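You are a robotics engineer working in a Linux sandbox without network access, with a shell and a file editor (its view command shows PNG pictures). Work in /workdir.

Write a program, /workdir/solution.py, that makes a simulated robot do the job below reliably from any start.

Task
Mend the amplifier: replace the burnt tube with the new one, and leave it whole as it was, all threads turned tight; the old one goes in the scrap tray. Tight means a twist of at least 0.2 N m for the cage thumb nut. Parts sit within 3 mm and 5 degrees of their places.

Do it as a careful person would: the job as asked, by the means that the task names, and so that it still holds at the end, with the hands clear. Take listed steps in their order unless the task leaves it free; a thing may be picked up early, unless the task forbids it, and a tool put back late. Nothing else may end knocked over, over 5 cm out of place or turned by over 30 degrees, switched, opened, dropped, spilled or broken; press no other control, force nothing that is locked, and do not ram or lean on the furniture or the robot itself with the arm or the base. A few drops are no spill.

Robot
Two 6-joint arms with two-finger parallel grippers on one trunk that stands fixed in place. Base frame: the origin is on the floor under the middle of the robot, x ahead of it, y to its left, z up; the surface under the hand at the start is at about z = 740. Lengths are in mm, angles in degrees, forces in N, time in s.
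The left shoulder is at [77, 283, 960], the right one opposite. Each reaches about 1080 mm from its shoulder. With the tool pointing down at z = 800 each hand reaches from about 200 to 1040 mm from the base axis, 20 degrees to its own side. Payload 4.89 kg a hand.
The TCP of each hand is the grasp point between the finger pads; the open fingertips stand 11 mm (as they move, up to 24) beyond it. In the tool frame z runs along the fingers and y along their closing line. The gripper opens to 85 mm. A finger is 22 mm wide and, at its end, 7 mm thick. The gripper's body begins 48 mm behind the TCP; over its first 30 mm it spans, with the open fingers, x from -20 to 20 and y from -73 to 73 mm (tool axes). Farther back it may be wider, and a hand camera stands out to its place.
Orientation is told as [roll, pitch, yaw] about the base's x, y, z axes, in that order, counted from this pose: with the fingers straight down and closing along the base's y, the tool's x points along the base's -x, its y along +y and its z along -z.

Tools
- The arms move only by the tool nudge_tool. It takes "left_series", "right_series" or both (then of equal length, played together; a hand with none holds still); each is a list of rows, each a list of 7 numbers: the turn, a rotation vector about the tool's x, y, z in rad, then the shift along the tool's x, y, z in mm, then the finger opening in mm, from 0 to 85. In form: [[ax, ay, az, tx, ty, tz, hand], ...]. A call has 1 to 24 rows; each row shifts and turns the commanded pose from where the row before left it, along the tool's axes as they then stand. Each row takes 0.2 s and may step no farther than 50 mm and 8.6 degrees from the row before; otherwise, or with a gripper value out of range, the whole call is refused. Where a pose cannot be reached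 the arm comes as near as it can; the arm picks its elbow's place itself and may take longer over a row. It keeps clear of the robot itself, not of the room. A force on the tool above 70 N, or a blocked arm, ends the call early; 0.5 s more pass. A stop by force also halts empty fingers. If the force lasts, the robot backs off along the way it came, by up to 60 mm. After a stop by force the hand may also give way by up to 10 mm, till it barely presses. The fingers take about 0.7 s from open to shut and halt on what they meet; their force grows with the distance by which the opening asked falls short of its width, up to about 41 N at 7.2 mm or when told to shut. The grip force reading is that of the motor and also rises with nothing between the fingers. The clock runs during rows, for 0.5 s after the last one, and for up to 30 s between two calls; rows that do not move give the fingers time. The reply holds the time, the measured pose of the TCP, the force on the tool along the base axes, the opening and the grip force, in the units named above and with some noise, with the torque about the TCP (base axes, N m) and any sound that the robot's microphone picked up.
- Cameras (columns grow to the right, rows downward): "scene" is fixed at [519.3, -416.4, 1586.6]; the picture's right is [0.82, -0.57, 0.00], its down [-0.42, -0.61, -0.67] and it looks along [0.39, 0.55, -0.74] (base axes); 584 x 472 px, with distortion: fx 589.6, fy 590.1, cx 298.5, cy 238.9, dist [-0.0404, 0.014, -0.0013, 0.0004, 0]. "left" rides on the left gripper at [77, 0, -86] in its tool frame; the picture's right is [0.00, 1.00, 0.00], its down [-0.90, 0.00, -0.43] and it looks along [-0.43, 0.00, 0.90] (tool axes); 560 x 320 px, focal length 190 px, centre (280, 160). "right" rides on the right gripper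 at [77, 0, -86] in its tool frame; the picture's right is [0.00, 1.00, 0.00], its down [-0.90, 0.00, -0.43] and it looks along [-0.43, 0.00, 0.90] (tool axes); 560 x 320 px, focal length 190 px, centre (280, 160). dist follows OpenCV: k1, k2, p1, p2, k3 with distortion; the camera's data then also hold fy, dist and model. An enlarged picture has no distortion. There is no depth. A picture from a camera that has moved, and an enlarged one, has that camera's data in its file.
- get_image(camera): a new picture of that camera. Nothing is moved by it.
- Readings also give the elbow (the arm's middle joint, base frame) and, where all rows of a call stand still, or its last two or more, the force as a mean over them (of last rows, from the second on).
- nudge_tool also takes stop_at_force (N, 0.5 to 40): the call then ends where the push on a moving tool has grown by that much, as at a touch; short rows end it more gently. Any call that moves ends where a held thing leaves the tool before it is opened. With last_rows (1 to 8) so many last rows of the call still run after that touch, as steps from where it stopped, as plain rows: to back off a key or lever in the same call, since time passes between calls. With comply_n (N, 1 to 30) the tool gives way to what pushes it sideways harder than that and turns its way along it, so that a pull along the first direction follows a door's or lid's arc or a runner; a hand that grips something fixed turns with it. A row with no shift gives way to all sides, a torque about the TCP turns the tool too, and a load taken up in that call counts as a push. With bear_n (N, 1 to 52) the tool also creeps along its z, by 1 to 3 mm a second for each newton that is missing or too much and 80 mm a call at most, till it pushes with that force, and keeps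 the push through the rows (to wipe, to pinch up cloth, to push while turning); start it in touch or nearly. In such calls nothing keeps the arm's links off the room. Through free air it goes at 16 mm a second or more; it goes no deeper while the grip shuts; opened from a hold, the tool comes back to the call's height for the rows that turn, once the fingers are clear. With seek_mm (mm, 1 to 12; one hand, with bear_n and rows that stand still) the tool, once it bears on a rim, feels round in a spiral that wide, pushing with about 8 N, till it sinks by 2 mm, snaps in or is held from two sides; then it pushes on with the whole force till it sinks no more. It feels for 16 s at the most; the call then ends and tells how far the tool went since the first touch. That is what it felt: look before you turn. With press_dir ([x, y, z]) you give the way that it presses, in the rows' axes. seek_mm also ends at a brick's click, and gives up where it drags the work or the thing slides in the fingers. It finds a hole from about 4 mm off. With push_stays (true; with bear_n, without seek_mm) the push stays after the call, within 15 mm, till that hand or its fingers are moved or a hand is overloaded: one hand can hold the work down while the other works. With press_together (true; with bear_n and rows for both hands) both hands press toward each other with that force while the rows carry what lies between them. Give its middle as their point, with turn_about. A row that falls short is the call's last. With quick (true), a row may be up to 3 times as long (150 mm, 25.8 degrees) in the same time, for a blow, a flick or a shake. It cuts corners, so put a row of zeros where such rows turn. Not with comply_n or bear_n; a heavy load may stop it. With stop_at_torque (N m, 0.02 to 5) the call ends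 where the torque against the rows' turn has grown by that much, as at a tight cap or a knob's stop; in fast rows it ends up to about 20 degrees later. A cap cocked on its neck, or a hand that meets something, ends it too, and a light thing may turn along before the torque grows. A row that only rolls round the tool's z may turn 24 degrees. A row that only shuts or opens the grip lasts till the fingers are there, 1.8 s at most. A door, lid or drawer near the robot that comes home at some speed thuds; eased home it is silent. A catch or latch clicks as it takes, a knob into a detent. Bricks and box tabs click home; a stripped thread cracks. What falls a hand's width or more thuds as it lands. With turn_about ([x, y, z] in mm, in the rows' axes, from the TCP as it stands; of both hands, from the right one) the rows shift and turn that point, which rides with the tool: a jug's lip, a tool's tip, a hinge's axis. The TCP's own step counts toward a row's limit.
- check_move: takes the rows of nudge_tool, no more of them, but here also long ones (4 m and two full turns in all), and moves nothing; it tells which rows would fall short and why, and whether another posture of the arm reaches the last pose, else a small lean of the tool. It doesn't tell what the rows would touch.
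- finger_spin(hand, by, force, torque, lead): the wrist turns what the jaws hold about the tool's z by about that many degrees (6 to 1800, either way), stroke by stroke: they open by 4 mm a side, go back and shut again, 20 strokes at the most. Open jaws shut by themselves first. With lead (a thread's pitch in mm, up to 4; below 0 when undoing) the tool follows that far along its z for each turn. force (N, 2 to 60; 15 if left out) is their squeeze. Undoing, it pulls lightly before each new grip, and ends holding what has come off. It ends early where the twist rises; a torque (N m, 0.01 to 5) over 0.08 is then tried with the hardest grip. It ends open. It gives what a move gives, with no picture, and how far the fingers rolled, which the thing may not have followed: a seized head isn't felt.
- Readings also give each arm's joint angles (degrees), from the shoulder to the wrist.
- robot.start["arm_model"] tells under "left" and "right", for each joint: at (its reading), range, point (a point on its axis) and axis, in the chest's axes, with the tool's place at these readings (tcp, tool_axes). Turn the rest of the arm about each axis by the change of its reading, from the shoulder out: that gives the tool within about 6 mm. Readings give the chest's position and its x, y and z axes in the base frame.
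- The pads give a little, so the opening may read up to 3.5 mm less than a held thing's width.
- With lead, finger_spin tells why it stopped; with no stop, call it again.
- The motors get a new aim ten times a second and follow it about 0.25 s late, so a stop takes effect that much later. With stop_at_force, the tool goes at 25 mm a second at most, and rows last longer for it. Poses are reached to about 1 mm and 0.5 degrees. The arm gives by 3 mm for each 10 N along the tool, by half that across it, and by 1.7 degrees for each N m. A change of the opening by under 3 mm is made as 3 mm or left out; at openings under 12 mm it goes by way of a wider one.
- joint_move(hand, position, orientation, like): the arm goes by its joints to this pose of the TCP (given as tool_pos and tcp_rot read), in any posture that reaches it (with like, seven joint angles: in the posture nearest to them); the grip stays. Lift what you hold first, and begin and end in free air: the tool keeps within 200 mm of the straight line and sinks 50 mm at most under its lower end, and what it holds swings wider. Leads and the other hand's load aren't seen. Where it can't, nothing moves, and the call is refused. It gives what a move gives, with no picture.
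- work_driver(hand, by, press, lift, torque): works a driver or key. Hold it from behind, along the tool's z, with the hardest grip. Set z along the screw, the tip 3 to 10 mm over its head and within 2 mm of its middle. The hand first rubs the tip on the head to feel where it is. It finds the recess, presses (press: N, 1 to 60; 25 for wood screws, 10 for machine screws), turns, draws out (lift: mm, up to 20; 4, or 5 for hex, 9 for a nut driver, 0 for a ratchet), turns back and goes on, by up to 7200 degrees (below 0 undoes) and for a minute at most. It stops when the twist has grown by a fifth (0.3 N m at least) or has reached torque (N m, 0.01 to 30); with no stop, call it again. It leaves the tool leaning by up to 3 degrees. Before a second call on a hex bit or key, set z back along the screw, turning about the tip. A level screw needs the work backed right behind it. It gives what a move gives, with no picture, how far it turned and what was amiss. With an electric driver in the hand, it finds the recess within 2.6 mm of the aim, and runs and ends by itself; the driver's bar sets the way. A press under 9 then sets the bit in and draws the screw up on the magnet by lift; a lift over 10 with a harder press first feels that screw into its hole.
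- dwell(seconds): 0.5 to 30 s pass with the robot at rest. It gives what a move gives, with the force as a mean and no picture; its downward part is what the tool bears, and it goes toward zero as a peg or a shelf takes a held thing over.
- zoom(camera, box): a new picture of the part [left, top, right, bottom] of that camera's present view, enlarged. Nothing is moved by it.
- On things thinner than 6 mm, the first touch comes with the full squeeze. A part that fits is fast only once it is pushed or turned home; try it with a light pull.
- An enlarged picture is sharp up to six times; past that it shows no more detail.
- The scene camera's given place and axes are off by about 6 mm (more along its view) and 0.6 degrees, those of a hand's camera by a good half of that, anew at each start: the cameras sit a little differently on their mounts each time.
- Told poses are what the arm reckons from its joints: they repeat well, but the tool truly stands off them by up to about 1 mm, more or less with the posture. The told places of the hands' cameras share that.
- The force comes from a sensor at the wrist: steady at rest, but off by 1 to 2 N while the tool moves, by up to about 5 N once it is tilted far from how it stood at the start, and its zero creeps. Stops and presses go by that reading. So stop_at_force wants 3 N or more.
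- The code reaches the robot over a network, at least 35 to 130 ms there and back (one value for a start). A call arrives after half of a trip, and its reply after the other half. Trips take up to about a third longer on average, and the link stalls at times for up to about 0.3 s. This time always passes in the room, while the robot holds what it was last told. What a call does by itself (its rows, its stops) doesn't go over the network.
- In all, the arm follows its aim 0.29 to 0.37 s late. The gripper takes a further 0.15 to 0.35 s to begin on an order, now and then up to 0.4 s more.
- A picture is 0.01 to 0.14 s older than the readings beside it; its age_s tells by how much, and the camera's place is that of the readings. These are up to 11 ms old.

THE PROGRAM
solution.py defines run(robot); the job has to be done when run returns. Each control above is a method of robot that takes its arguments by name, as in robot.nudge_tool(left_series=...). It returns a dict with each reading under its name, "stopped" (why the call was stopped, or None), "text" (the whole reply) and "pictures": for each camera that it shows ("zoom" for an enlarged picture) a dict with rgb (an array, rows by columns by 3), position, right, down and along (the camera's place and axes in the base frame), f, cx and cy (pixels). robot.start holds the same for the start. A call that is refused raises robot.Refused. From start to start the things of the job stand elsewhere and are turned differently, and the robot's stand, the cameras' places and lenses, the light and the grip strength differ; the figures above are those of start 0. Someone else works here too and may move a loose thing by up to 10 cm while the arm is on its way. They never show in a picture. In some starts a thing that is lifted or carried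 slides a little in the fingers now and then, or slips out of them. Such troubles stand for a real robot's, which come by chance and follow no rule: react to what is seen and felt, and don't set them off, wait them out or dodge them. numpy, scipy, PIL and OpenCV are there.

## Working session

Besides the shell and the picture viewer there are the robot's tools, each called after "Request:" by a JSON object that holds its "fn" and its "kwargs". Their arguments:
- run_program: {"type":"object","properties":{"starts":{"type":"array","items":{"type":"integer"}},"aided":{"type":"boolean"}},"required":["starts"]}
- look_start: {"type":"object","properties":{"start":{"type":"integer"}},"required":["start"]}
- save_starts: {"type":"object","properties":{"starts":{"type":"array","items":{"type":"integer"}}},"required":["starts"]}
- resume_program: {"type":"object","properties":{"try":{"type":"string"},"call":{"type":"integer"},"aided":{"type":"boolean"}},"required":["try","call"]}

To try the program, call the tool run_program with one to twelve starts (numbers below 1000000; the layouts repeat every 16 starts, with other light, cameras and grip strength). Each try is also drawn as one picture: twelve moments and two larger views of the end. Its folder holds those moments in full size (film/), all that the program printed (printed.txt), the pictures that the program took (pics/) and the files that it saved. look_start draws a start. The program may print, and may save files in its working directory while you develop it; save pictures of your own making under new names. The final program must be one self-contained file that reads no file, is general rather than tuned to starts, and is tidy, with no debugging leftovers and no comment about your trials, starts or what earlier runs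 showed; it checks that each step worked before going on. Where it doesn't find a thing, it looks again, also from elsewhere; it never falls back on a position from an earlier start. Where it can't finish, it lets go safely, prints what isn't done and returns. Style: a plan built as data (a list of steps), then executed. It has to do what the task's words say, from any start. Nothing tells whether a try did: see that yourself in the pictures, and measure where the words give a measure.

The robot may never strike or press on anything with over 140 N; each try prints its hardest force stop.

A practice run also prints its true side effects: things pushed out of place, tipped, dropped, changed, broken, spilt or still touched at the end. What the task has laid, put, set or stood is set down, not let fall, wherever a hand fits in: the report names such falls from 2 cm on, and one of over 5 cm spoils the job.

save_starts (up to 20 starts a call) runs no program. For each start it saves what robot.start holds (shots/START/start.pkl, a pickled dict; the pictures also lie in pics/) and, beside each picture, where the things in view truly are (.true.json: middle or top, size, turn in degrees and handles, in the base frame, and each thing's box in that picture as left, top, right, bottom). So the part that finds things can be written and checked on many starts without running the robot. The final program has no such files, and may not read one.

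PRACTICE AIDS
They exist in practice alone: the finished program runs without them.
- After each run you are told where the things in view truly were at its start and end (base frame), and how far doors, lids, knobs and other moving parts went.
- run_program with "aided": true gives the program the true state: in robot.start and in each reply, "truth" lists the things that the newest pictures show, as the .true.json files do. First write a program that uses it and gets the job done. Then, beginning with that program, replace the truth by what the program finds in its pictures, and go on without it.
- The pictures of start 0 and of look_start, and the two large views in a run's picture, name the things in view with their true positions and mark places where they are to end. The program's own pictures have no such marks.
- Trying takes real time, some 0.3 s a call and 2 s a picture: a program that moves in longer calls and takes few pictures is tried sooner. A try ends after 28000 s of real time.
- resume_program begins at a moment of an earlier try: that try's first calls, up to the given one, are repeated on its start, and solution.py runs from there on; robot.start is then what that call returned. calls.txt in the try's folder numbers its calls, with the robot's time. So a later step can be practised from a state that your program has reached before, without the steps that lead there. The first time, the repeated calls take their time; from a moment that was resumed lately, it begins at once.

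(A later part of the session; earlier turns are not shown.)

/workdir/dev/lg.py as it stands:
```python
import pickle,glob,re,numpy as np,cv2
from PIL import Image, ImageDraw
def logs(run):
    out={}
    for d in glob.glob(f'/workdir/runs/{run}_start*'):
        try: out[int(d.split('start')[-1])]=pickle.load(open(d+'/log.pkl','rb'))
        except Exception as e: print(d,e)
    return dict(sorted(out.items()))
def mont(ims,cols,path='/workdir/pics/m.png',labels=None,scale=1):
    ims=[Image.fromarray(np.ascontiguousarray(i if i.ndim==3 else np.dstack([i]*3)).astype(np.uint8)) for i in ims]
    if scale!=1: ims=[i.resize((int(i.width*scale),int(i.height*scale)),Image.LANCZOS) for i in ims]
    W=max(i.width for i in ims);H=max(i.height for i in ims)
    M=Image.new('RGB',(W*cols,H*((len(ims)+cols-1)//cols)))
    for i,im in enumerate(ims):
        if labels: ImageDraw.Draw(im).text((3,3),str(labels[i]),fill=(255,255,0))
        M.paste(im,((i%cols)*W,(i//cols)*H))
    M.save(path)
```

```bash
cd /workdir; cat > dev/r.sh <<'EOF'
#!/bin/bash
python3 /workdir/dev/rep.py "$@" | sed 's/np.float64//g; s/array//g; s/stopped in row//; s/the force on the tool/F/; s/(left hand)//; s/(right hand)//; s/, / /g; s/\.0\b//g' | cut -c1-165
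EOF
chmod +x dev/r.sh; dev/r.sh 015 5 222 308; echo; dev/r.sh 015 0 112 128
```

```text
222 494 l [2] [869.8 140.3 925.9] [0.1 0 90] F [0.2 0.5 0.8] T 0 w 28.1  
223 498.5 l [18 4] [870.1 140.6 860.7] [0.1 0 89.9] F [1 0.3 0.9] T 0 w 28.1  18 : F changed 
224 499.8 l [3] [870.2 140.5 860.6] [0 0 89.9] F [0.5 0.4 6.1] T 0 w 28.1  
225 501.1 l [3] [870.4 140.6 860.6] [0 0 89.9] F [-0.7 0.8 11.1] T 0 w 28.1  
226 502.4 l [3] [870.5 140.6 860.5] [0 0 89.9] F [-2.2 1.3 16.3] T 0 w 28.1  
227 503.7 l [3] [870 140.8 859.5] [0.1 0 89.9] F [-4.8 1.9 20.7] T -0.01 w 28.1  heard: snap
228 504.9 l [2] [869.9 140.8 859.5] [0.1 0 89.9] F [0.5 0.4 1.2] T -0.01 w 28.1  
229 506 l [1] [869.9 140.8 859.5] [0.1 0 90.4] F [0.6 0 1] T 0.01 w 40  
== put on the cage 506
230 507.6 l [4] [870.2 140.4 910.6] [0.1 0 90.4] F [0.8 0 0.3] T 0 w 40  
231 511.5 l [16] [765.3 370.1 882.8] [-0.1 11.9 0.3] F [0.3 -0.9 0.5] T -0.05 w 85.2  
   measure cage [709.5 370.7 812.8] -> [([708.74 372.28 812.85]) (-90) (0.73)] ok ([708 370 776] -90 0)
233 515.7 l [15] [707.1 372.1 843.6] [-0.2 -0.2 90.2] F [0.3 -0.2 1.4] T 0.01 w 66.5  
234 516.8 l [2] [707.1 372.1 843.6] [-0.2 -0.2 90.2] F [0.2 -0.3 1.7] T 0 w 66.5  
235 517.9 l [2] [708.2 371.4 843.6] [0.2 0.2 90.2] F [0.4 -0.3 1] T 0.01 w 66.5  
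236 519 l [2] [708.8 372.2 843.7] [-0.2 -0.2 89.7] F [0.2 0.2 1] T 0 w 66.5  
237 521.5 l [9 5] [708.7 372.1 807.9] [-0.1 -0.2 89.7] F [0.8 -0.1 1.9] T 0.01 w 66.5  
238 523.5 l [1] [708.6 372.1 808] [-0.1 -0.2 89.7] F [-0.1 -0.1 1.1] T -0.01 w 52  
239 524.6 l [2] [708.8 372.3 822.6] [-0.1 -0.2 89.7] F [0.6 0.1 -1.6] T -0.01 w 52  
240 528.7 l [17] [869.4 140 962.5] [-0.1 -0.2 89.7] F [0.2 -0.1 -1.4] T 0.02 w 52  
241 529.9 l [2] [869.4 140.2 962.8] [-0.1 -0.2 89.7] F [0.1 -0.2 -1.1] T 0.01 w 52  
242 531 l [2] [869.5 140.3 962.9] [-0.1 -0.2 90.2] F [0.4 -0.4 -1] T 0.01 w 52  
243 536 l [24 4] [869.8 140.3 884.1] [-0.1 -0.2 90.2] F [0.3 -0.1 -1] T 0.02 w 52  22 : F changed 
244 537.1 l [2] [870 140.5 886.3] [0.2 0.2 90.2] F [-0.2 0.2 -1.9] T -0.01 w 52  
245 538.2 l [2] [869.6 138.8 886] [0.2 0.2 90.2] F [0.3 0.3 -1] T 0 w 52  
246 539.3 l [2] [869.7 138.9 886.4] [0.2 0.2 90.2] F [0.5 0.3 -1] T 0 w 52  
247 540.5 l [6 4] [869.9 139.2 884.2] [0.2 0.2 90.2] F [0.5 -0.7 -0.8] T 0 w 52  3 : F changed  
248 541.6 l [2] [869.8 139 886.7] [0.2 0.2 90.2] F [0.5 0 -1.1] T 0 w 52  
249 542.7 l [2] [869.6 142.3 886.9] [-0.1 -0.2 89.7] F [0.4 0.2 -1.4] T 0 w 52  
250 544.7 l [6 4] [869.7 142.4 867.8] [-0.1 -0.2 89.7] F [-0.2 -0.3 -0.3] T 0.01 w 52  6 : F changed  
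251 546 l [1] [869.8 142.5 868] [-0.1 -0.2 89.7] F [0.4 -0.1 1.1] T 0.01 w 64.4  
== tighten the left nut 546
252 547.4 l [3] [869.4 142.4 915.7] [-0.3 -0.1 89.7] F [0.4 -0.4 0.9] T -0.01 w 64.4  
253 551.1 l [15] [844.3 417.2 817.4] [-0.2 0.1 90.1] F [0.1 -0.1 1] T -0.01 w 85.2  
   measure left nut [844.6 340.8 763.8] -> [([844.15 340.83 763.85]) (12.3)] ok ([844 340 757] 98 0)
255 555.6 l [18] [844.8 340 812.8] [-0.1 0 -25.2] F [0.4 0.9 0.9] T 0 w 40  
256 556.7 l [2] [844.8 340.1 812.8] [-0.1 0 -25.2] F [0.2 0.8 1.1] T 0 w 40  
257 557.8 l [2] [844.1 341 813] [-0.1 0 -25.2] F [0.7 0.8 1.4] T 0 w 40  
258 560.4 l [9 5] [844.4 340.8 776.8] [-0.1 0 -25.2] F [0.4 0.1 0.9] T 0.01 w 40  
259 561.9 l [1] [844.5 340.8 776.9] [-0.1 0 -25.2] F [0.8 0.1 0.9] T 0.01 w 25.2  
260 563 l [2] [844.2 340.8 790.4] [-0.1 0 -25.2] F [0.5 -0.3 0.2] T 0 w 25.2  
261 568.5 l [24] [869.1 214.6 932.3] [-0.2 0.4 145.3] F [0.6 -0.4 0.2] T 0.01 w 25.2  
262 569.6 l [2] [868.4 215.2 921.7] [-0.2 0.3 145.2] F [0.5 -0.5 0.8] T 0.01 w 25.2  
263 570.8 l [2] [868.4 215.1 921.7] [-0.2 0.3 145.2] F [0 -0.2 1.2] T 0.02 w 25.2  
264 571.9 l [2] [869.8 215.6 921.7] [0.2 -0.2 145.2] F [0.1 0.3 0.5] T 0.01 w 25.2  
265 573 l [2] [869.1 214.5 921.2] [-0.1 0.2 144.8] F [0.9 -0.3 0.6] T 0.01 w 25.2  
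266 575 l [6 4] [869.4 214.6 904.7] [-0.1 0.2 144.8] F [0.6 -0.8 1.4] T 0.01 w 25.2  6 : F changed  
267 576.3 l [1] [869.3 214.6 904.6] [-0.1 0.2 144.8] F [0.2 -0.5 1.2] T 0 w 36  
268 577.4 l [2] [869.4 214.6 906] [-0.1 0.2 144.8] F [0.6 -0.6 0.7] T 0 w 36  
269 578.7 l [1] [869.5 214.5 906.4] [0 -0.4 144.8] F [-0.2 -1 0.8] T 0.01 w 25.2  
270 582.9 l [13 0.12] [869.8 214.4 905.6] [-0.1 0 -154.9] F [-0.3 -0.2 -0.7] T 0.01 w 24.5  
271 588 l [16] [870 214.7 906.4] [0.3 0 145.1] F [0 -1.6 1.1] T 0.02 w 25.7  
272 591.3 l [13 0.12] [869.8 214.6 905.6] [0.2 0 -155] F [0.1 -0.4 0.7] T 0.03 w 25.7  
273 596.6 l [16] [869.8 214.4 905.6] [0.3 -0.2 145] F [-0.4 -1.5 1.3] T 0.01 w 25.7  
274 599.9 l [13 0.12] [869.8 214.5 904.9] [0.1 0.1 -155.1] F [-0.1 -0.4 1] T 0.03 w 25.7  
275 605.8 l [16] [869.8 214.3 904.8] [0 -0.2 145.1] F [0.3 0 2.9] T 0 w 24  
276 609.5 l [13 0.12] [869.9 214.6 903.9] [0 -0.2 -155.1] F [0.2 -0.2 2.1] T 0.03 w 24  
277 614.8 l [16] [869.7 214.5 903.1] [0.2 -0.3 145] F [0.7 -0.4 1.1] T 0.03 w 25.7  
278 619 l [13 0.12] [869.5 214.4 902.5] [0.1 0 -154.9] F [0.3 0.4 0.5] T -0.01 w 25.7  
279 624.2 l [16] [869.6 214.6 903.4] [0.1 -0.2 144.9] F [-0.2 -1.5 2.2] T 0 w 25.7  
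280 628 l [13 0.12] [869.5 214.5 902.4] [0.2 -0.2 -155] F [-0.3 0.3 0.6] T 0.02 w 25.7  
281 633.1 l [16] [870 214.3 902.4] [0.1 -0.2 144.9] F [-0.3 -1.4 1.9] T 0.01 w 24  
282 639.9 l [24 0.12] [869.4 214.6 901.9] [0.2 0.1 -44.4] F [0.8 0 1.3] T -0.01 w 24  
283 643.8 l [14 0.12] [869.8 214.7 901.6] [0.2 0.1 -154.9] F [0.3 -0.9 1.7] T -0.01 w 24  
284 648.9 l [16] [870 214.3 900.8] [0.1 -0.1 145.4] F [-0.2 -0.5 1.9] T 0.01 w 25.7  
285 651.2 l [24 0.12] [869.8 214.1 900.6] [0.2 -0.1 92.7] F [0.6 -0.2 1.1] T -0.05 w 25.2  9 : the torque grew by the amount  
286 652.1 l [1] [869.8 214.1 900.6] [0.1 -0.1 92.3] F [2.4 -0.4 1.1] T 0.31 w 25.2  
287 653 l [1] [869.8 214.1 900.6] [0.1 -0.1 91.3] F [0.9 -0.2 1] T 0.33 w 25.2  
288 653.9 l [1] [869.8 214.1 900.5] [0.1 -0.1 90.6] F [-0.3 -0.3 1.9] T 0.37 w 25.2  
289 655.2 l [1] [869.8 214.1 900.6] [0.1 -0.1 90] F [1.3 -0.2 1] T 0 w 38.1  
290 656.4 l [2] [869.4 214.1 910.6] [0.2 -0.1 90] F [0.2 -0.4 1.3] T -0.02 w 38.1  
291 658.5 l [4] [869.9 219.1 930.7] [0.1 -0.1 90] F [0.4 -0.4 0.5] T -0.01 w 85.2  
   measure left nut [869.6 214.8 885.8] -> [([869.52 214.64 885.85]) (12.73)] ok ([870 214 879] -103 0)
== tighten the right nut 658.5
293 662.5 l [15] [843.5 507.7 817.8] [0 -0.1 90] F [0.8 0 1.2] T -0.01 w 85.2  
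   measure right nut [844.5 430.8 763.8] -> [([845.12 431.06 763.85]) (12.32)] ok ([845 430 757] 112 0)
295 666.7 l [17] [844.5 431.6 813.2] [0.1 -0.1 -17.5] F [0.6 0.2 0.9] T 0 w 40  
296 667.8 l [2] [844.5 431.6 813.2] [0.1 -0.1 -17.4] F [0.8 -0.1 0.8] T 0.01 w 40  
297 669 l [2] [845.4 431 813.1] [0.1 -0.1 -17.4] F [0.9 0.2 0.7] T 0.01 w 40  
298 671.5 l [9 5] [845.1 430.8 777.8] [0.1 -0.1 -17.4] F [0.2 -0.2 1.2] T 0.02 w 40  
299 672.8 l [1] [845.1 430.8 777.9] [0.1 -0.1 -17.4] F [0.1 0 1.2] T 0.02 w 25.7  
300 674 l [2] [845 430.7 792.1] [0.1 -0.1 -17.4] F [0.5 0.2 0.5] T -0.02 w 25.7  
301 679.5 l [24] [870.1 66.5 922.7] [0.3 0 138] F [0.1 0 0.7] T 0 w 25.7  
302 680.6 l [2] [870.1 66.6 922.7] [0.3 0 137.9] F [-0.1 -0.2 0.7] T 0 w 25.7  
303 681.8 l [2] [870.1 66.5 922.6] [-0.2 0 138.4] F [0.4 0 0.6] T 0 w 25.7  
304 682.9 l [2] [870.1 66.5 922.5] [-0.2 0 137.9] F [0.6 -0.3 0.4] T 0.01 w 25.7  
305 684.9 l [6 4] [869.3 66.4 905.6] [-0.3 0 137.9] F [0.5 0.1 2.2] T 0 w 25.7  6 : F changed  
306 686.2 l [1] [869.4 66.5 905.7] [0.2 0.1 137.9] F [0.8 -0.3 1] T 0.01 w 36.4  
307 687.4 l [2] [870.1 67.3 905.9] [0.2 0.1 137.9] F [1 -0.3 0.7] T 0 w 36.4  
308 688.5 l [2] [870 67.2 905.8] [0.2 0 137.9] F [0.7 0 0.9] T 0 w 36.4  

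112 275.3 l [3] [870.4 65.3 909.2] [0.6 -0.1 137.7] F [-0.3 0.2 -0.2] T -0.01 w 25.6  
113 276.8 l [4] [870.5 65.1 921.9] [0.6 -0.1 137.7] F [-0.1 0.2 -0.8] T 0 w 25.6  
114 278 l [2] [870.8 65.2 933.8] [0.6 -0.1 137.7] F [-0.2 0 -0.8] T 0 w 25.6  
115 282.5 l [19] [844.4 429.2 802.4] [0.5 0.1 90.1] F [-0.2 -0.2 -0.5] T 0 w 25.6  
116 284.9 l [9 4] [844.3 428.9 777.9] [0.5 0.1 90.1] F [-0.3 0.1 1] T 0 w 25.6  9 : F changed  
117 286.2 l [1] [844.3 428.9 777.9] [0.5 0.1 90.1] F [-0.1 0 0.3] T 0.01 w 37.6  
118 287.8 l [4] [844.4 428.8 817.6] [0.4 0.1 90.1] F [-0.1 0.2 -0.1] T -0.01 w 37.6  
== take off the cage 287.8
119 291.5 l [15] [869.1 139.3 904.5] [0 0.2 89.6] F [-0.2 0.1 0] T 0.01 w 68.8  
120 292.6 l [2] [869.1 139.5 904.5] [0 0.3 89.7] F [0 0.1 -0.1] T 0.01 w 68.8  
121 293.8 l [2] [869.9 138.8 903.2] [-0.3 -0.2 90.1] F [-0.1 -0.2 0] T 0.02 w 68.8  
122 294.9 l [2] [870.8 139.6 903.2] [0.4 0 90.1] F [0.2 0.2 0.1] T -0.02 w 68.8  
123 297.4 l [9 5] [870.7 139.5 868.2] [0.4 0 90.1] F [0 0 0.1] T 0.03 w 68.8  
124 299.6 l [1] [870.7 139.6 867.5] [0.4 0 90.1] F [0.1 -0.1 0.3] T 0.03 w 52  
125 301.4 l [5 15] [870.6 139.7 887.3] [0.4 0 90.1] F [-0.2 0.1 -2.4] T 0 w 52  
126 303 l [5] [870.8 139.6 972.9] [0.2 0 90.1] F [0.1 0 -0.4] T 0 w 41.2  5 : the held thing left the tool;  
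== take off the screening can 303
127 305.6 l [6] [872.4 138.6 904.6] [-1.2 0 90] F [4.4 -0.5 15.2] T 0 w 40  
128 307 l [3] [871.2 139 920.9] [-0.1 -0.1 90] F [0.3 -0.1 -0.3] T 0.01 w 42.8  
```

```bash
cd /workdir; dev/r.sh 015 4 | grep -n -B3 -A6 "left the tool" | cut -c1-150; for s in 4 7; do echo; dev/r.sh 015 $s | grep -A5 "torque grew"| cut -c1-120; done
```

```text
110-104 266.1 l [16] [870.6 65.9 904.4] [-0.2 -0.2 -161.9] F [0.2 0.3 0] T -0.01 w 25.5  
111-105 269.4 l [13] [870.5 65.5 904.6] [0 0 138.1] F [0.1 -0.1 -0.5] T 0.01 w 25.5  
112-106 270.8 l [3] [870.5 65.5 908.1] [0 0.1 138] F [-0.2 0.2 -1.3] T -0.01 w 25.5  
113:107 272.2 l [4] [870.4 65.5 919.9] [0 0.1 138] F [-0.2 0 -0.8] T -0.01 w 0  4 : the held thing left the tool;  
114-108 273.5 l [2] [870.4 65.3 920.8] [0 0 138] F [-0.4 -0.2 -1.1] T -0.01 w 0  
115-109 279 l [24] [870.3 65.2 927.3] [0 0 -37.8] F [-0.6 0 -0.3] T 0 w 36  
116-110 283.6 l [19] [870.6 65.2 932.1] [-0.1 -0.2 -162.2] F [0.1 -0.2 -0.9] T -0.01 w 36  
117-111 284.8 l [2] [870.6 65.2 932.2] [-0.1 -0.2 -162.1] F [0 -0.4 -1] T -0.01 w 36  
118-112 285.9 l [2] [869.7 65.9 933.5] [-0.1 -0.2 -162.1] F [-0.1 0 -0.7] T -0.01 w 36  
119-113 287.1 l [2] [870.6 65.7 934.2] [0 0.5 -162.1] F [0.2 0 -0.2] T -0.01 w 36  
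--
341-325 769.8 l [9 5] [845.9 430.4 776.2] [-0.1 -0.1 -17.8] F [0 0.1 -0.3] T 0 w 39.4  
342-326 771.1 l [1] [846 430.4 776.3] [0.1 0.4 -17.8] F [-0.1 0.2 -0.5] T -0.01 w 25.5  
343-327 772.4 l [2] [845.7 430.3 790.2] [0.1 0.4 -17.8] F [-0.5 0.3 -1.9] T -0.01 w 25.5  
344:328 774.3 l [24] [852.3 329.8 836.4] [0.3 0.1 24.9] F [0.2 0.1 -1.2] T 0 w 0  6 : the held thing left the tool;  
345-329 777.3 l [11] [852.1 407.2 816.8] [0.3 0.1 89.9] F [0.1 -0.4 -0.5] T -0.01 w 84.7  
346-   measure right nut [852.3 329.8 762.7] -> None NONE ([848 390 757] 65 0)
347-331 781.9 l [18] [859.6 329.9 932.6] [-0.1 -0.1 0.3] F [-0.4 0.1 -1] T -0.02 w 84.7  
348-   spots brass [([849. 391.]) ([980. 559.]) ([951. 537.]) ([729. 559.])]
349-333 786.7 l [19] [849.2 468.4 816.7] [0 0.3 90] F [-0.3 0.3 -0.7] T -0.01 w 84.7  
350-   measure right nut [849.3 391.3 762.7] -> [([848.01 390.01 762.72]) (12.42)] ok ([848 390 757] 65 0)

313 750.2 l [24 0.12] [870.4 214.5 899.7] [0.1 0.2 83.1] F [-0.8 1 -1] T -0.05 w 25.2  10 : the torque grew by the amoun
314 751.2 l [1] [870.4 214.4 899.7] [0.1 0.2 83.2] F [-1.7 0.6 0.6] T 0.35 w 24.8  
315 752.6 l [1] [870.4 214.4 899.7] [0.1 0.2 82.6] F [0 0.2 -0.7] T -0.01 w 38.1  
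316 753.8 l [2] [870.2 214.5 909.9] [0.1 0.2 82.6] F [-0.6 0.3 -0.8] T -0.02 w 38.1  
317 755.4 l [4] [870.5 217.6 929.4] [0 0.2 82.6] F [-0.6 0.1 -0.9] T -0.02 w 85.3  
   measure left nut [870.2 214.  884.7] -> [([870.35 213.88 884.72]) (12.82)] ok ([870 214 879] -157 0)
--
368 889.9 l [24 0.12] [870 65 900.5] [0.1 0.2 75.6] F [1.5 -1.5 -0.5] T -0.05 w 25.2  10 : the torque grew by the amount
369 890.9 l [1] [870 65.1 900.5] [0.1 0.3 75.3] F [-1.7 -2 -0.3] T 0.03 w 25.2  
370 891.9 l [1] [870.1 65.4 900.5] [0.2 0.4 74.2] F [-1.9 -2.2 -0.4] T 0.01 w 25.2  
371 892.9 l [1] [870.4 65.8 900.6] [0.2 0.4 73.1] F [-2.7 -2.4 -0.2] T -0.02 w 24.8  
372 893.8 l [1] [870.4 66 900.6] [0.2 0.4 72.1] F [-0.5 0 -1] T -0.01 w 24.8  
373 894.8 l [1] [870.4 66.1 900.6] [0.2 0.4 71.2] F [0.2 -0.3 -0.6] T 0.03 w 24.1  
--
380 904.5 l [24 0.12] [870.3 65.9 899.3] [0.2 0.1 129] F [-0.4 -0.6 -0.9] T -0.11 w 25.2  3 : the torque grew by the amo
381 905.5 l [1] [870.3 65.9 899.3] [0.2 0.1 128.9] F [0.4 -0.4 -0.8] T 0.37 w 25.2  
382 906.9 l [1] [870.3 65.8 899.3] [0.2 0.1 128.4] F [-0.6 -0.6 -0.9] T -0.01 w 38.4  
383 908.1 l [2] [870.5 65.8 909.7] [0.2 0.1 128.4] F [-0.6 -0.2 -0.8] T 0 w 38.4  
384 910.3 l [4] [868.1 69.6 929.6] [0.2 0.2 128.4] F [-0.3 -0.3 -1] T -0.02 w 85.3  
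   measure right nut [870.3  65.9 884.7] -> [([870.42  66.49 884.72]) (12.48)] ok ([870 66 879] -153 0)

331 702.1 l [24 0.12] [869.4 213.3 900.6] [0.1 0.1 80.7] F [-0.2 1.2 0.1] T -0.12 w 25.6  10 : the torque grew by the am
332 703 l [1] [869.4 213.2 900.6] [0.1 0 80.6] F [1.8 2.1 0.1] T 0.04 w 25.2  
333 703.9 l [1] [869.2 213 900.9] [0 0 79.4] F [0.5 -0.2 0.5] T 0.05 w 25.2  
334 704.9 l [1] [869.2 213 900.9] [0 0 78.4] F [-0.1 0 -0.2] T 0.04 w 25.2  
335 705.8 l [1] [869.2 213 900.9] [0 0 77.4] F [-0.9 0 0.9] T 0.01 w 25.2  
336 706.8 l [1] [869.2 213 900.9] [0 0 76.4] F [-0.6 0.4 0.6] T -0.01 w 24.8  
--
343 715.9 l [24 0.12] [869.3 213.1 900] [0.1 0 138.2] F [0.5 0.6 -0.4] T -0.07 w 25.2  3 : the torque grew by the amount
344 716.8 l [1] [869.3 213.1 900] [0.1 0 138.3] F [1.4 0 -0.2] T 0.27 w 25.2  
345 717.7 l [1] [869.3 213.1 900] [0.1 0 137.3] F [-1.6 0.2 0.8] T 0.24 w 25.2  
346 718.7 l [1] [869.3 213.1 900] [0.1 0 136.3] F [1.1 0.1 0] T 0.36 w 25.2  
347 720 l [1] [869.3 213.1 900] [0.1 0 135.7] F [-0.2 0.3 -0.1] T -0.02 w 38  
348 721.2 l [2] [869.4 213.2 910.1] [0.1 0 135.7] F [-0.4 0 -0.6] T -0.02 w 38  
--
385 829.9 l [24 0.12] [869.1 65.1 900.9] [-0.1 0 74.6] F [0 1.1 0.2] T -0.06 w 25.2  10 : the torque grew by the amount 
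386 830.9 l [1] [869.1 65 900.9] [-0.1 0 74.7] F [1 -0.1 -0.1] T 0.26 w 25.2  
387 831.9 l [1] [869.1 65 900.9] [-0.1 0 73.6] F [-1.2 0.6 0.8] T 0.3 w 25.2  
388 833.8 l [1] [869.1 65 900.8] [-0.1 0 72.4] F [-1.1 0.5 3] T 0.22 w 25.2  
389 834.7 l [1] [869.1 65 900.5] [-0.1 0 71.9] F [1.1 -0.2 1.5] T 0.33 w 25.2  
390 835.6 l [1] [869.1 65 900.5] [-0.1 0 70.9] F [1.3 -0.4 1.6] T 0.32 w 25.2  
```

```bash
cd /workdir; cat src/a_head.py src/b_vision.py
```

```text
"""Mend the tube amplifier.

The left hand undoes the two thumb nuts, lifts off cage and screening can, pulls the burnt
tube, plugs in the new one and puts everything back. The right hand brings the burnt tube to
the scrap tray and the new one to a clear spot on the table, where the hands pass tubes on.

Lengths are in mm, angles in degrees, forces in N, places in the robot's base frame.
"""
import itertools
from dataclasses import dataclass

import cv2
import numpy as np
from scipy import ndimage, optimize
from scipy.spatial.transform import Rotation

UP = np.array([0.0, 0.0, 1.0])
FINGERS_DOWN = np.diag([-1.0, 1.0, -1.0])
TABLE_HEIGHT = 740.0


class Trouble(Exception):
    """A step did not work out."""


# ---------------------------------------------------------------------------- geometry

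def turned(roll=0.0, pitch=0.0, yaw=0.0):
    return Rotation.from_euler("xyz", [roll, pitch, yaw], degrees=True).as_matrix()


def attitude(yaw, lean=0.0, roll=0.0):
    """Tool axes. A positive lean points the fingers toward yaw and lowers the camera."""
    return turned(yaw=yaw) @ turned(roll=roll) @ turned(pitch=-lean) @ FINGERS_DOWN


def angles_of(axes):
    return Rotation.from_matrix(axes @ FINGERS_DOWN).as_euler("xyz", degrees=True)


def toward(heading):
    return np.array([np.cos(np.radians(heading)), np.sin(np.radians(heading)), 0.0])


def wrapped(angle, period=360.0):
    return (angle + period / 2) % period - period / 2


def apart(a, b):
    """Horizontal distance."""
    return float(np.hypot(a[0] - b[0], a[1] - b[1]))


def between(start, end, count):
    """Poses from start (left out) to end. The yaw never passes behind, where the wrist ends."""
    first, last = angles_of(start[1]), angles_of(end[1])
    return [(start[0] + share * (end[0] - start[0]),
             turned(*(first + share * (last - first))) @ FINGERS_DOWN)
            for share in np.arange(1, count + 1) / count]


def steps_between(start, end, step):
    swing = np.linalg.norm(angles_of(end[1]) - angles_of(start[1]))
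    return int(max(1, np.ceil(np.linalg.norm(end[0] - start[0]) / step), np.ceil(swing / 7.5)))


@dataclass
class Block:
    """An upright box with rounded corners that reaches down to the table."""
    top: np.ndarray
    heading: float
    half: tuple
    rounding: float = 0.0

    def beside(self, points):
        """Horizontal distance of points from the outline, negative inside."""
        local = np.abs((points - self.top) @ turned(yaw=self.heading)[:, :2]) - self.half
        ahead, left = local[..., 0], local[..., 1]
        outside = np.hypot(np.maximum(ahead, 0), np.maximum(left, 0))
        return outside + np.minimum(np.maximum(ahead, left), 0) - self.rounding

    def distance(self, points):
        side, above = self.beside(points), points[..., 2] - self.top[2]
        outside = np.hypot(np.maximum(side, 0), np.maximum(above, 0))
        return outside + np.minimum(np.maximum(side, above), 0)

    def points(self, height, spacing=20.0):
        """Points over the faces of the top part, so many mm high."""
        half = np.add(self.half, self.rounding)
        local = box_points((*-half, -height), (*half, 0), spacing)
        return self.top + local @ turned(yaw=self.heading).T


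def box_points(low, high, spacing):
    """Points over the faces of a box."""
    ticks = [np.linspace(a, b, int(np.ceil(abs(b - a) / spacing)) + 1) for a, b in zip(low, high)]
    points = np.stack(np.meshgrid(*ticks), -1).reshape(-1, 3)
    return points[(np.isclose(points, low) | np.isclose(points, high)).any(1)]


def fingertip_reach(opening):
    return float(np.interp(opening, [26, 48, 85], [23.8, 20.5, 11.0]))


def hand_boxes(opening):
    """Boxes round fingers, gripper body and camera, in tool axes: (low, high, point spacing)."""
    tip, gap = fingertip_reach(opening), opening / 2
    finger = [((-11, gap, tip - 8), (11, gap + 7.5, tip), 7.5),
              ((-11, gap, tip - 38), (11, gap + 13, tip - 12), 11),
              ((-14, gap, -32), (14, min(gap + 26, 73), tip - 42), 15),
              ((-18, gap, -48), (18, min(gap + 42, 73), -34), 18)]
    mirrored = [((a[0], -b[1], a[2]), (b[0], -a[1], b[2]), spacing) for a, b, spacing in finger]
    return finger + mirrored + [((-20, -73, -78), (20, 73, -48), 20),
                                ((-42, -66, -200), (42, 66, -80), 30),
                                ((42, -20, -112), (97, 20, -70), 20)]


def ring(middle, radius):
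    return middle + radius * np.array([toward(angle) for angle in range(0, 360, 30)])


# ---------------------------------------------------------------------------- pictures

class View:
    """A hand camera's picture.

    mount is the camera's shift and turn off its told place, gains its white balance.
    """

    def __init__(self, picture, tool_axes, mount, gains):
        self.picture, self.tool_axes, self.gains = picture, tool_axes, gains
        self.hidden = np.zeros(np.shape(picture["rgb"])[:2], np.uint8)
        told = np.column_stack([picture["right"], picture["down"], picture["along"]])
        self.position = np.asarray(picture["position"]) + tool_axes @ mount[:3]
        self.axes = Rotation.from_rotvec(tool_axes @ np.radians(mount[3:])).as_matrix() @ told

    def project(self, points):
        local = (points - self.position) @ self.axes
        flat = local[..., :2] / np.maximum(local[..., 2:], 1.0)
        return flat * self.picture["f"] + [self.picture["cx"], self.picture["cy"]]

    def hide(self, points):
        """Leaves out the part of the picture that a body with these points covers."""
        points = points[(points - self.position) @ self.axes[:, 2] > 10]
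        if len(points):
            cv2.fillConvexPoly(self.hidden, cv2.convexHull(np.int32(self.project(points))), 1)

    def colours(self, points):
        """The colours seen at a two-dimensional array of points; zero where nothing is seen."""
        pixels = (self.project(points) - 0.5).astype(np.float32)
        rgb = (np.float32(self.picture["rgb"]) + 1) * (1 - self.hidden)[..., None]
        return cv2.remap(rgb, pixels, None, cv2.INTER_LINEAR) * np.float32(self.gains)

    def plan(self, middle, half, grain):
        """A square of level points about middle, and the colours seen there."""
        ticks = np.arange(-round(half / grain), round(half / grain) + 1) * grain
        x, y = np.meshgrid(ticks, ticks, indexing="ij")
        points = middle + np.dstack([x, y, 0 * x])
        return points, self.colours(points)


def ramp(value, low, high):
    return np.clip((value - low) / (high - low), 0, 1)


def shade(name, colours, grain):
    """How much each point of a plan has the named look, from 0 to 1."""
    seen = colours[..., 0] > 0
    if name == "line":
        light = np.log(ndimage.gaussian_filter(colours[..., 0], 0.15 / grain) + 12)
        width = 2 * int(0.8 / grain) + 1
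        return ramp(light - ndimage.grey_opening(light, width), 0.04, 0.35) * seen
    red, green, blue = np.log(cv2.GaussianBlur(colours, (0, 0), 0.8) + 6).transpose(2, 0, 1)
    warmth, greenness = red - blue, green - (red + blue) / 2
    if name == "yellow":
        return ramp(warmth, 0.6, 0.9) * ramp(greenness, 0.05, 0.2)
    if name == "red":
        return ramp(red - green, 0.5, 0.9)
    if name == "brass":
        bright = ramp(colours[..., 0], 100, 160) * ramp(warmth, 0.15, 0.3)
        return (0.6 * bright + 0.4 * ramp(warmth, 0.55, 0.8)) * ramp(red - green, 0.7, 0.5)
    if name == "green":
        return ramp(green - red, 0.1, 0.3)
    if name == "wood":
        return ramp(warmth, 0.1, 0.22) * ramp(warmth, 0.8, 0.6) * ramp(greenness, 0.22, 0.14)
    usual = np.percentile(green[seen], 70) if seen.any() else 0.0
    if name == "black":
        return ramp(usual - green, 0.5, 1.1) * seen
    return ramp(np.abs(warmth - 0.04), 0.27, 0.15) * ramp(np.abs(greenness), 0.19, 0.1) * seen


def fit_disc(view, guess, radius, hole, tint, reach):
    """The middle of a level disc within reach of guess and its radius as seen, or None.

    tint weighs red, green and blue so that the disc is brighter than what lies around it.
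    """
    grain = 0.4
    points, colours = view.plan(guess, reach + radius + 4, grain)
    ticks = np.arange(-round((radius + 4) / grain), round((radius + 4) / grain) + 1) * grain
    out = np.hypot(*np.meshgrid(ticks, ticks))
    template = ((out > hole) & (out < radius)).astype(np.float32)
    likeness = cv2.matchTemplate(colours @ np.float32(tint), template, cv2.TM_CCOEFF_NORMED)
    row, column = np.unravel_index(likeness.argmax(), likeness.shape)
    if likeness.max() < 0.45:
        return None
    middle = points[row + len(ticks) // 2, column + len(ticks) // 2]
    spokes = np.array([toward(angle) for angle in range(0, 360, 5)])
    for band in (3.0, 1.2):
        radii = radius + np.arange(-band, band, 0.05)
        profiles = view.colours(middle + spokes[:, None] * radii[:, None]) @ np.float32(tint)
        edges = radii[ndimage.gaussian_filter1d(profiles, 5, order=1, mode="nearest").argmin(1)]
        fit = optimize.least_squares(lambda c: spokes[:, :2] @ c[:2] + c[2] - edges,
                                     [0, 0, radius], loss="cauchy", f_scale=0.2)
        middle, radius = middle + [*fit.x[:2], 0], fit.x[2]
    return (middle, radius) if np.mean(np.abs(fit.fun) < 0.5) > 0.55 else None


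def fit_pattern(view, guess, pattern, reach, grain):
    """Middle, heading and score of the best match of a pattern within reach of guess.

    A pattern lists strips (shade, weight, from, to, inner, outer): from and to lie along the
    thing, inner and outer to both sides of its axis.
    """
    size = max(np.hypot(max(-start, end), outer) for _, _, start, end, _, outer in pattern)
    points, colours = view.plan(guess, reach + size + 2 * grain, grain)
    shades = {name: shade(name, colours, grain).astype(np.float32) for name, *_ in pattern}
    ticks = np.arange(-round(size / grain), round(size / grain) + 1) * grain
    x, y = np.meshgrid(ticks, ticks, indexing="ij")

    def best_at(heading):
        cos, sin, _ = toward(heading)
        along, across = cos * x + sin * y, np.abs(cos * y - sin * x)
        kernels = dict.fromkeys(shades, 0.0)
        for name, weight, start, end, inner, outer in pattern:
            depth = np.minimum(np.minimum(along - start, end - along), outer - across)
            strip = ramp(np.minimum(depth, across - inner) if inner else depth, -grain / 2, grain / 2)
            kernels[name] = kernels[name] + weight * strip / strip.sum()
        scores = sum(cv2.matchTemplate(shades[name], np.float32(kernel), cv2.TM_CCORR)
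                     for name, kernel in kernels.items())
        row, column = np.unravel_index(scores.argmax(), scores.shape)
        return points[row + len(ticks) // 2, column + len(ticks) // 2], heading, float(scores.max())

    best = max((best_at(heading) for heading in range(-180, 180, 6)), key=lambda fit: fit[2])
    for step in (2.0, 0.5):
        best = max((best_at(best[1] + k * step) for k in range(-2, 3)), key=lambda fit: fit[2])
    return best


def spots(view, middle, half, name, size):
    """Places within half of middle where a patch of that shade and size shows, best first."""
    grain = 1.5
    points, colours = view.plan(middle, half, grain)
    seen = ndimage.minimum_filter(colours[..., 0], 5) > 0
    look = shade(name, colours, grain) * seen
    blur = size / grain / 3
    blob = ndimage.gaussian_filter(look, blur) - ndimage.gaussian_filter(look, 2.5 * blur)
    peaks = (blob == ndimage.maximum_filter(blob, int(size / grain) | 1)) & (blob > 0.06)
    return list(points[peaks][np.argsort(-blob[peaks])])
```

```bash
cd /workdir; cat src/c_arm.py src/d_things.py
```

```text
# ---------------------------------------------------------------------------- one arm

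class Arm:
    """Moves one arm, feels with it and looks through its camera."""

    CAMERA = np.array([77.0, 0.0, -86.0])
    JOINTS = [0, 1, 3, 4, 5, 6]

    def __init__(self, robot, hand):
        self.robot, self.hand, self.reading = robot, hand, robot.start
        self.aim, self.opening = self.pose, 85.0
        self.hold, self.heard = None, ""
        self.mount, self.gains = np.zeros(6), np.ones(3)
        self.first_picture, self.first_axes = robot.start["pictures"][hand], self.pose[1]
        model = robot.start["arm_model"][hand]
        chest, origin = np.array(robot.start["chest axes"]).T, robot.start["chest position"]
        self.rest, self.limits = (np.array(model[key])[self.JOINTS] for key in ("at", "range"))
        self.hinges = np.array(model["point"])[self.JOINTS] @ chest.T + origin
        self.spindles = np.array(model["axis"])[self.JOINTS] @ chest.T
        self.rest_pose = (chest @ model["tcp"] + origin, chest @ np.array(model["tool_axes"]).T)

    def read(self, name):
        return np.asarray(self.reading[f"{self.hand}_{name}"], float)

    @property
    def pose(self):
        return self.read("tool_pos"), turned(*self.read("tcp_rot")) @ FINGERS_DOWN

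    def joints_for(self, position, axes, bend=16.0):
        """Joint angles for a pose, or None where the elbow would be bent by less than bend."""
        joints, before = self.rest.copy(), np.inf
        joints[5] = np.clip(joints[5] + angles_of(axes)[2], -170, 170)
        for _ in range(40):
            turn, shift, hinges, spindles = np.eye(3), np.zeros(3), [], []
            for hinge, spindle, angle in zip(self.hinges, self.spindles, joints - self.rest):
                hinges.append(turn @ hinge + shift)
                spindles.append(turn @ spindle)
                own = cv2.Rodrigues(spindle * np.radians(angle))[0]
                turn, shift = turn @ own, shift + turn @ (hinge - own @ hinge)
            tool = turn @ self.rest_pose[0] + shift
            twist = cv2.Rodrigues(axes @ (turn @ self.rest_pose[1]).T)[0].ravel()
            error = np.r_[position - tool, 300 * twist]
            miss = np.linalg.norm(error)
            if miss < 0.5:
                room = np.minimum(joints - self.limits[:, 0], self.limits[:, 1] - joints)
                return joints if room.min() > 3 and joints[2] > bend else None
            if miss > 0.98 * before:
                break
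            before = miss
            slope = np.hstack([np.cross(spindles, tool - np.array(hinges)), 300 * np.array(spindles)])
            step = np.degrees(np.linalg.solve(slope @ slope.T + 30 * np.eye(6), slope @ error))
            joints = np.clip(joints + step * min(1, 20 / np.abs(step).max()), *self.limits.T)
        return None

    def reaches(self, position, axes, headroom=0.0):
        return abs(angles_of(axes)[2]) < 165 and all(
            self.joints_for(position + lift * UP, axes) is not None for lift in {headroom, 0.0})

    def play(self, rows, **stops):
        """Runs rows of nudge_tool and tells whether they were stopped."""
        for first in range(0, len(rows), 24):
            series = [[float(value) for value in row] for row in rows[first:first + 24]]
            self.reading = self.robot.nudge_tool(**{f"{self.hand}_series": series}, **stops)
            self.heard += " ".join(line for line in self.reading["text"].split("\n")
                                   if line.startswith("heard"))
            if self.reading["stopped"] or "out of reach" in self.reading["text"]:
                self.aim = self.pose
                return True
        return False

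    def follow(self, poses, step=40.0, **stops):
        """Goes through the poses in straight lines and tells whether it was stopped."""
        rows = []
        for goal in poses:
            for position, axes in between(self.aim, goal, steps_between(self.aim, goal, step)):
                here, own = self.aim
                rows.append([*Rotation.from_matrix(own.T @ axes).as_rotvec(),
                             *(own.T @ (position - here)), self.opening])
                self.aim = position, axes
        if not stops:
            rows.append([0] * 6 + [self.opening])
        return self.play(rows, **stops)

    def shift(self, by, step=40.0):
        return self.follow([(self.aim[0] + by, self.aim[1])], step)

    def settle(self, position, axes):
        """Goes to a pose in free air and takes out what is left of the error."""
        self.follow([(position, axes)])
        for _ in range(2):
            reached, own = self.pose
            if np.linalg.norm(reached - position) < 0.35:
                break
            self.aim = position + 0.7 * (reached - position), own
            self.follow([(position, axes)])

    def feel(self, position, force=4.0):
        """Goes slowly toward a place and tells whether it touched something on the way."""
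        return self.follow([(position, self.aim[1])], 4.0, stop_at_force=force)

    def grip(self, opening):
        self.opening = opening
        self.play([[0] * 6 + [opening]])

    def rolling(self, angle, step):
        """Rows that roll the wrist, clockwise as seen from behind."""
        count = int(np.ceil(abs(angle) / step))
        self.aim = self.aim[0], self.aim[1] @ turned(yaw=angle)
        return [[0, 0, np.radians(angle / count), 0, 0, 0, self.opening]] * count

    def spin(self, angle, step=23.5, **stops):
        return self.play(self.rolling(angle, step), **stops)

    def regrip(self, opening, angle, advance):
        """Opens, rolls the wrist back, moves along the fingers and shuts again."""
        self.opening = opening
        rows = [[0] * 6 + [opening], *self.rolling(angle, 23.5), [0] * 5 + [advance, opening]]
        self.aim, self.opening = (self.aim[0] + advance * self.aim[1][:, 2], self.aim[1]), 0.0
        self.play(rows + [[0] * 7])

    def points(self, opening):
        """The outside of the hand and of what it holds, in tool axes."""
        parts = [box_points(*box) for box in hand_boxes(opening)]
        return np.vstack(parts + ([self.hold.points] if self.hold else []))

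    def view(self, picture):
        return View(picture, self.pose[1], self.mount, self.gains)

    def preview(self, position, axes):
        """The geometry of a picture taken from that pose."""
        change = axes @ self.first_axes.T
        camera = {key: change @ self.first_picture[key] for key in ("right", "down", "along")}
        camera["position"] = position + axes @ self.CAMERA
        return View({**self.first_picture, **camera}, axes, self.mount, self.gains)

    def sees(self, position, axes, points):
        """Whether the points would show from that pose, above or between the open fingers."""
        column, row = self.preview(position, axes).project(points).T
        aside = np.abs(column - self.first_picture["cx"])
        return bool(np.all((row > 2) & (aside < 270) & (row < np.where(aside < 50, 280, 185))))

    def look(self):
        """A whole picture, with the hand itself left out."""
        view = self.view(self.robot.get_image(camera=self.hand)["pictures"][self.hand])
        position, axes = self.pose
        for low, high, spacing in hand_boxes(self.opening)[:-1]:
            corners = box_points(np.subtract(low, 6), np.add(high, 6), spacing)
            view.hide(position + corners @ axes.T)
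        return view

    def zoom(self, points):
        """An enlarged picture that takes in the points."""
        pixels = self.preview(*self.pose).project(points)
        size = np.array(np.shape(self.first_picture["rgb"])[1::-1], float)
        span = size * np.clip((np.ptp(pixels, axis=0) / size).max(), 1 / 6, 0.9)
        corner = np.clip((pixels.min(0) + pixels.max(0) - span) / 2, 0, size - span)
        box = [float(edge) for edge in (*corner, *(corner + span))]
        return self.view(self.robot.zoom(camera=self.hand, box=box)["pictures"]["zoom"])

    def balance(self, wood):
        """Sets the camera's white balance by the bare table round that place."""
        colours = self.view(self.first_picture).plan(wood, 90, 3)[1].reshape(-1, 3) / self.gains
        self.gains = np.array([155, 134, 106]) / np.median(colours[colours[:, 0] > 0], axis=0)

    def calibrate(self, sightings, marks):
        """Fits the camera's mount and fixed marks to (mark's number, view, place seen)."""
        pixels = [view.project(seen) for _, view, seen in sightings]

        def misses(guess):
            errors = [guess[:3] / 4.0, guess[3:6] / 0.5, (guess[8::3] - marks[:, 2]) / 5.0]
            for (number, view, seen), pixel in zip(sightings, pixels):
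                trial = View(view.picture, view.tool_axes, guess[:6], self.gains)
                scale = np.linalg.norm(seen - view.position) / view.picture["f"] / 0.3
                errors.append((trial.project(guess[6:].reshape(-1, 3)[number]) - pixel) * scale)
            return np.concatenate(errors)

        fit = optimize.least_squares(misses, np.r_[self.mount, marks.ravel()], loss="soft_l1",
                                     f_scale=2.0)
        self.mount = fit.x[:6]
        return fit.x[6:].reshape(-1, 3)


# ---------------------------------------------------------------------------- the things

@dataclass(frozen=True)
class Kind:
    """Size and looks of a thing as it rests on a level surface."""
    half: tuple              # half length and half width, less the rounding
    rounding: float
    height: float
    rise: float              # height of the point called its middle
    shade: str
    distance: float          # from which the camera measures it
    disc: tuple = None       # radius, hole and tint of a round top face, or else
    pattern: tuple = None    # its strips for fit_pattern
    least: float = 0.0       # the score that the pattern has to reach

    @property
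    def radius(self):
        return float(np.hypot(*self.half)) + self.rounding

    @property
    def width(self):
        return 2 * (self.half[1] + self.rounding)


def outline(name, length, width, band):
    """The pattern of a plain rectangle of one shade."""
    end, side = length / 2, width / 2
    return ((name, 0.5, -end + 8, end - 8, side - band, side),
            (name, -0.5, -end + 8, end - 8, side, side + band),
            (name, 0.25, -end, -end + band, 0, side - 8), (name, -0.25, -end - band, -end, 0, side - 8),
            (name, 0.25, end - band, end, 0, side - 8), (name, -0.25, end, end + band, 0, side - 8))


NUT = Kind((0, 0), 13, 13, 13, "brass", 140, disc=(12.6, 3.8, (1, 0, -0.5)))
CAN = Kind((0, 0), 14, 62, 62, "red", 140, disc=(13.8, -1, (1, -1, 0)))
STAND = Kind((0, 0), 20, 12, 12, "wood", 150, disc=(19.8, 6.5, (1, 0, -0.5)))
CAGE = Kind((90, 26), 0, 73, 73, "grey", 170, pattern=outline("grey", 180, 52, 4), least=0.5)
TRAY = Kind((57, 37), 8, 28, 28, "yellow", 200, pattern=outline("yellow", 130, 90, 5), least=0.45)
NEW_TUBE = Kind((21, 3), 8, 22, 11, "grey", 150, least=0.55, pattern=(
    ("line", 0.25, -11.1, -9.9, 0, 8), ("line", 0.25, 9.9, 11.1, 0, 8),          # mica rings
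    ("line", -0.5, -9, 9, 0, 8), ("grey", 0.3, -9, 9, 0, 5),                     # plate
    ("line", 0.2, -26, -13, 0, 6), ("grey", -0.2, -26, -13, 6.5, 11),            # pins
    ("grey", 0.3, 14, 23, 0, 8), ("grey", -0.3, -20, 24, 12, 15)))               # dome, around
BURNT_TUBE = Kind((21, 3), 8, 22, 11, "black", 150, least=0.5, pattern=(
    ("black", 0.8, -18, 13, 0, 10.5), ("black", -0.5, -18, 13, 11.5, 15),        # sooted glass
    ("black", -0.3, 14.5, 22, 0, 8), ("grey", 0.2, 14.5, 23, 0, 8),              # white top
    ("line", 0.3, -27, -21.5, 0, 6)))                                            # pins


@dataclass(eq=False)
class Thing:
    name: str
    kind: Kind
    middle: np.ndarray = None
    heading: float = 0.0
    home: np.ndarray = None      # its middle when fitted in the amplifier
    fitted: bool = False

    def block(self):
        kind = self.kind
        return Block(self.middle + (kind.height - kind.rise) * UP, self.heading, kind.half, kind.rounding)

    def measure(self, view, guess, reach):
        """Its middle and heading as the view shows them near guess, or None."""
        if self.kind.disc:
            fit = fit_disc(view, guess, *self.kind.disc, reach)
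            return (fit[0], self.heading) if fit and abs(fit[1] / self.kind.disc[0] - 1) < 0.13 else None
        grain = 0.3 if self.kind.radius < 50 else 0.8
        middle, heading, score = fit_pattern(view, guess, self.kind.pattern, reach, grain)
        return (middle, heading) if score > self.kind.least else None


@dataclass
class Hold:
    """How a thing sits in the hand, in tool axes."""
    thing: Thing
    middle: np.ndarray
    axes: np.ndarray
    points: np.ndarray
```

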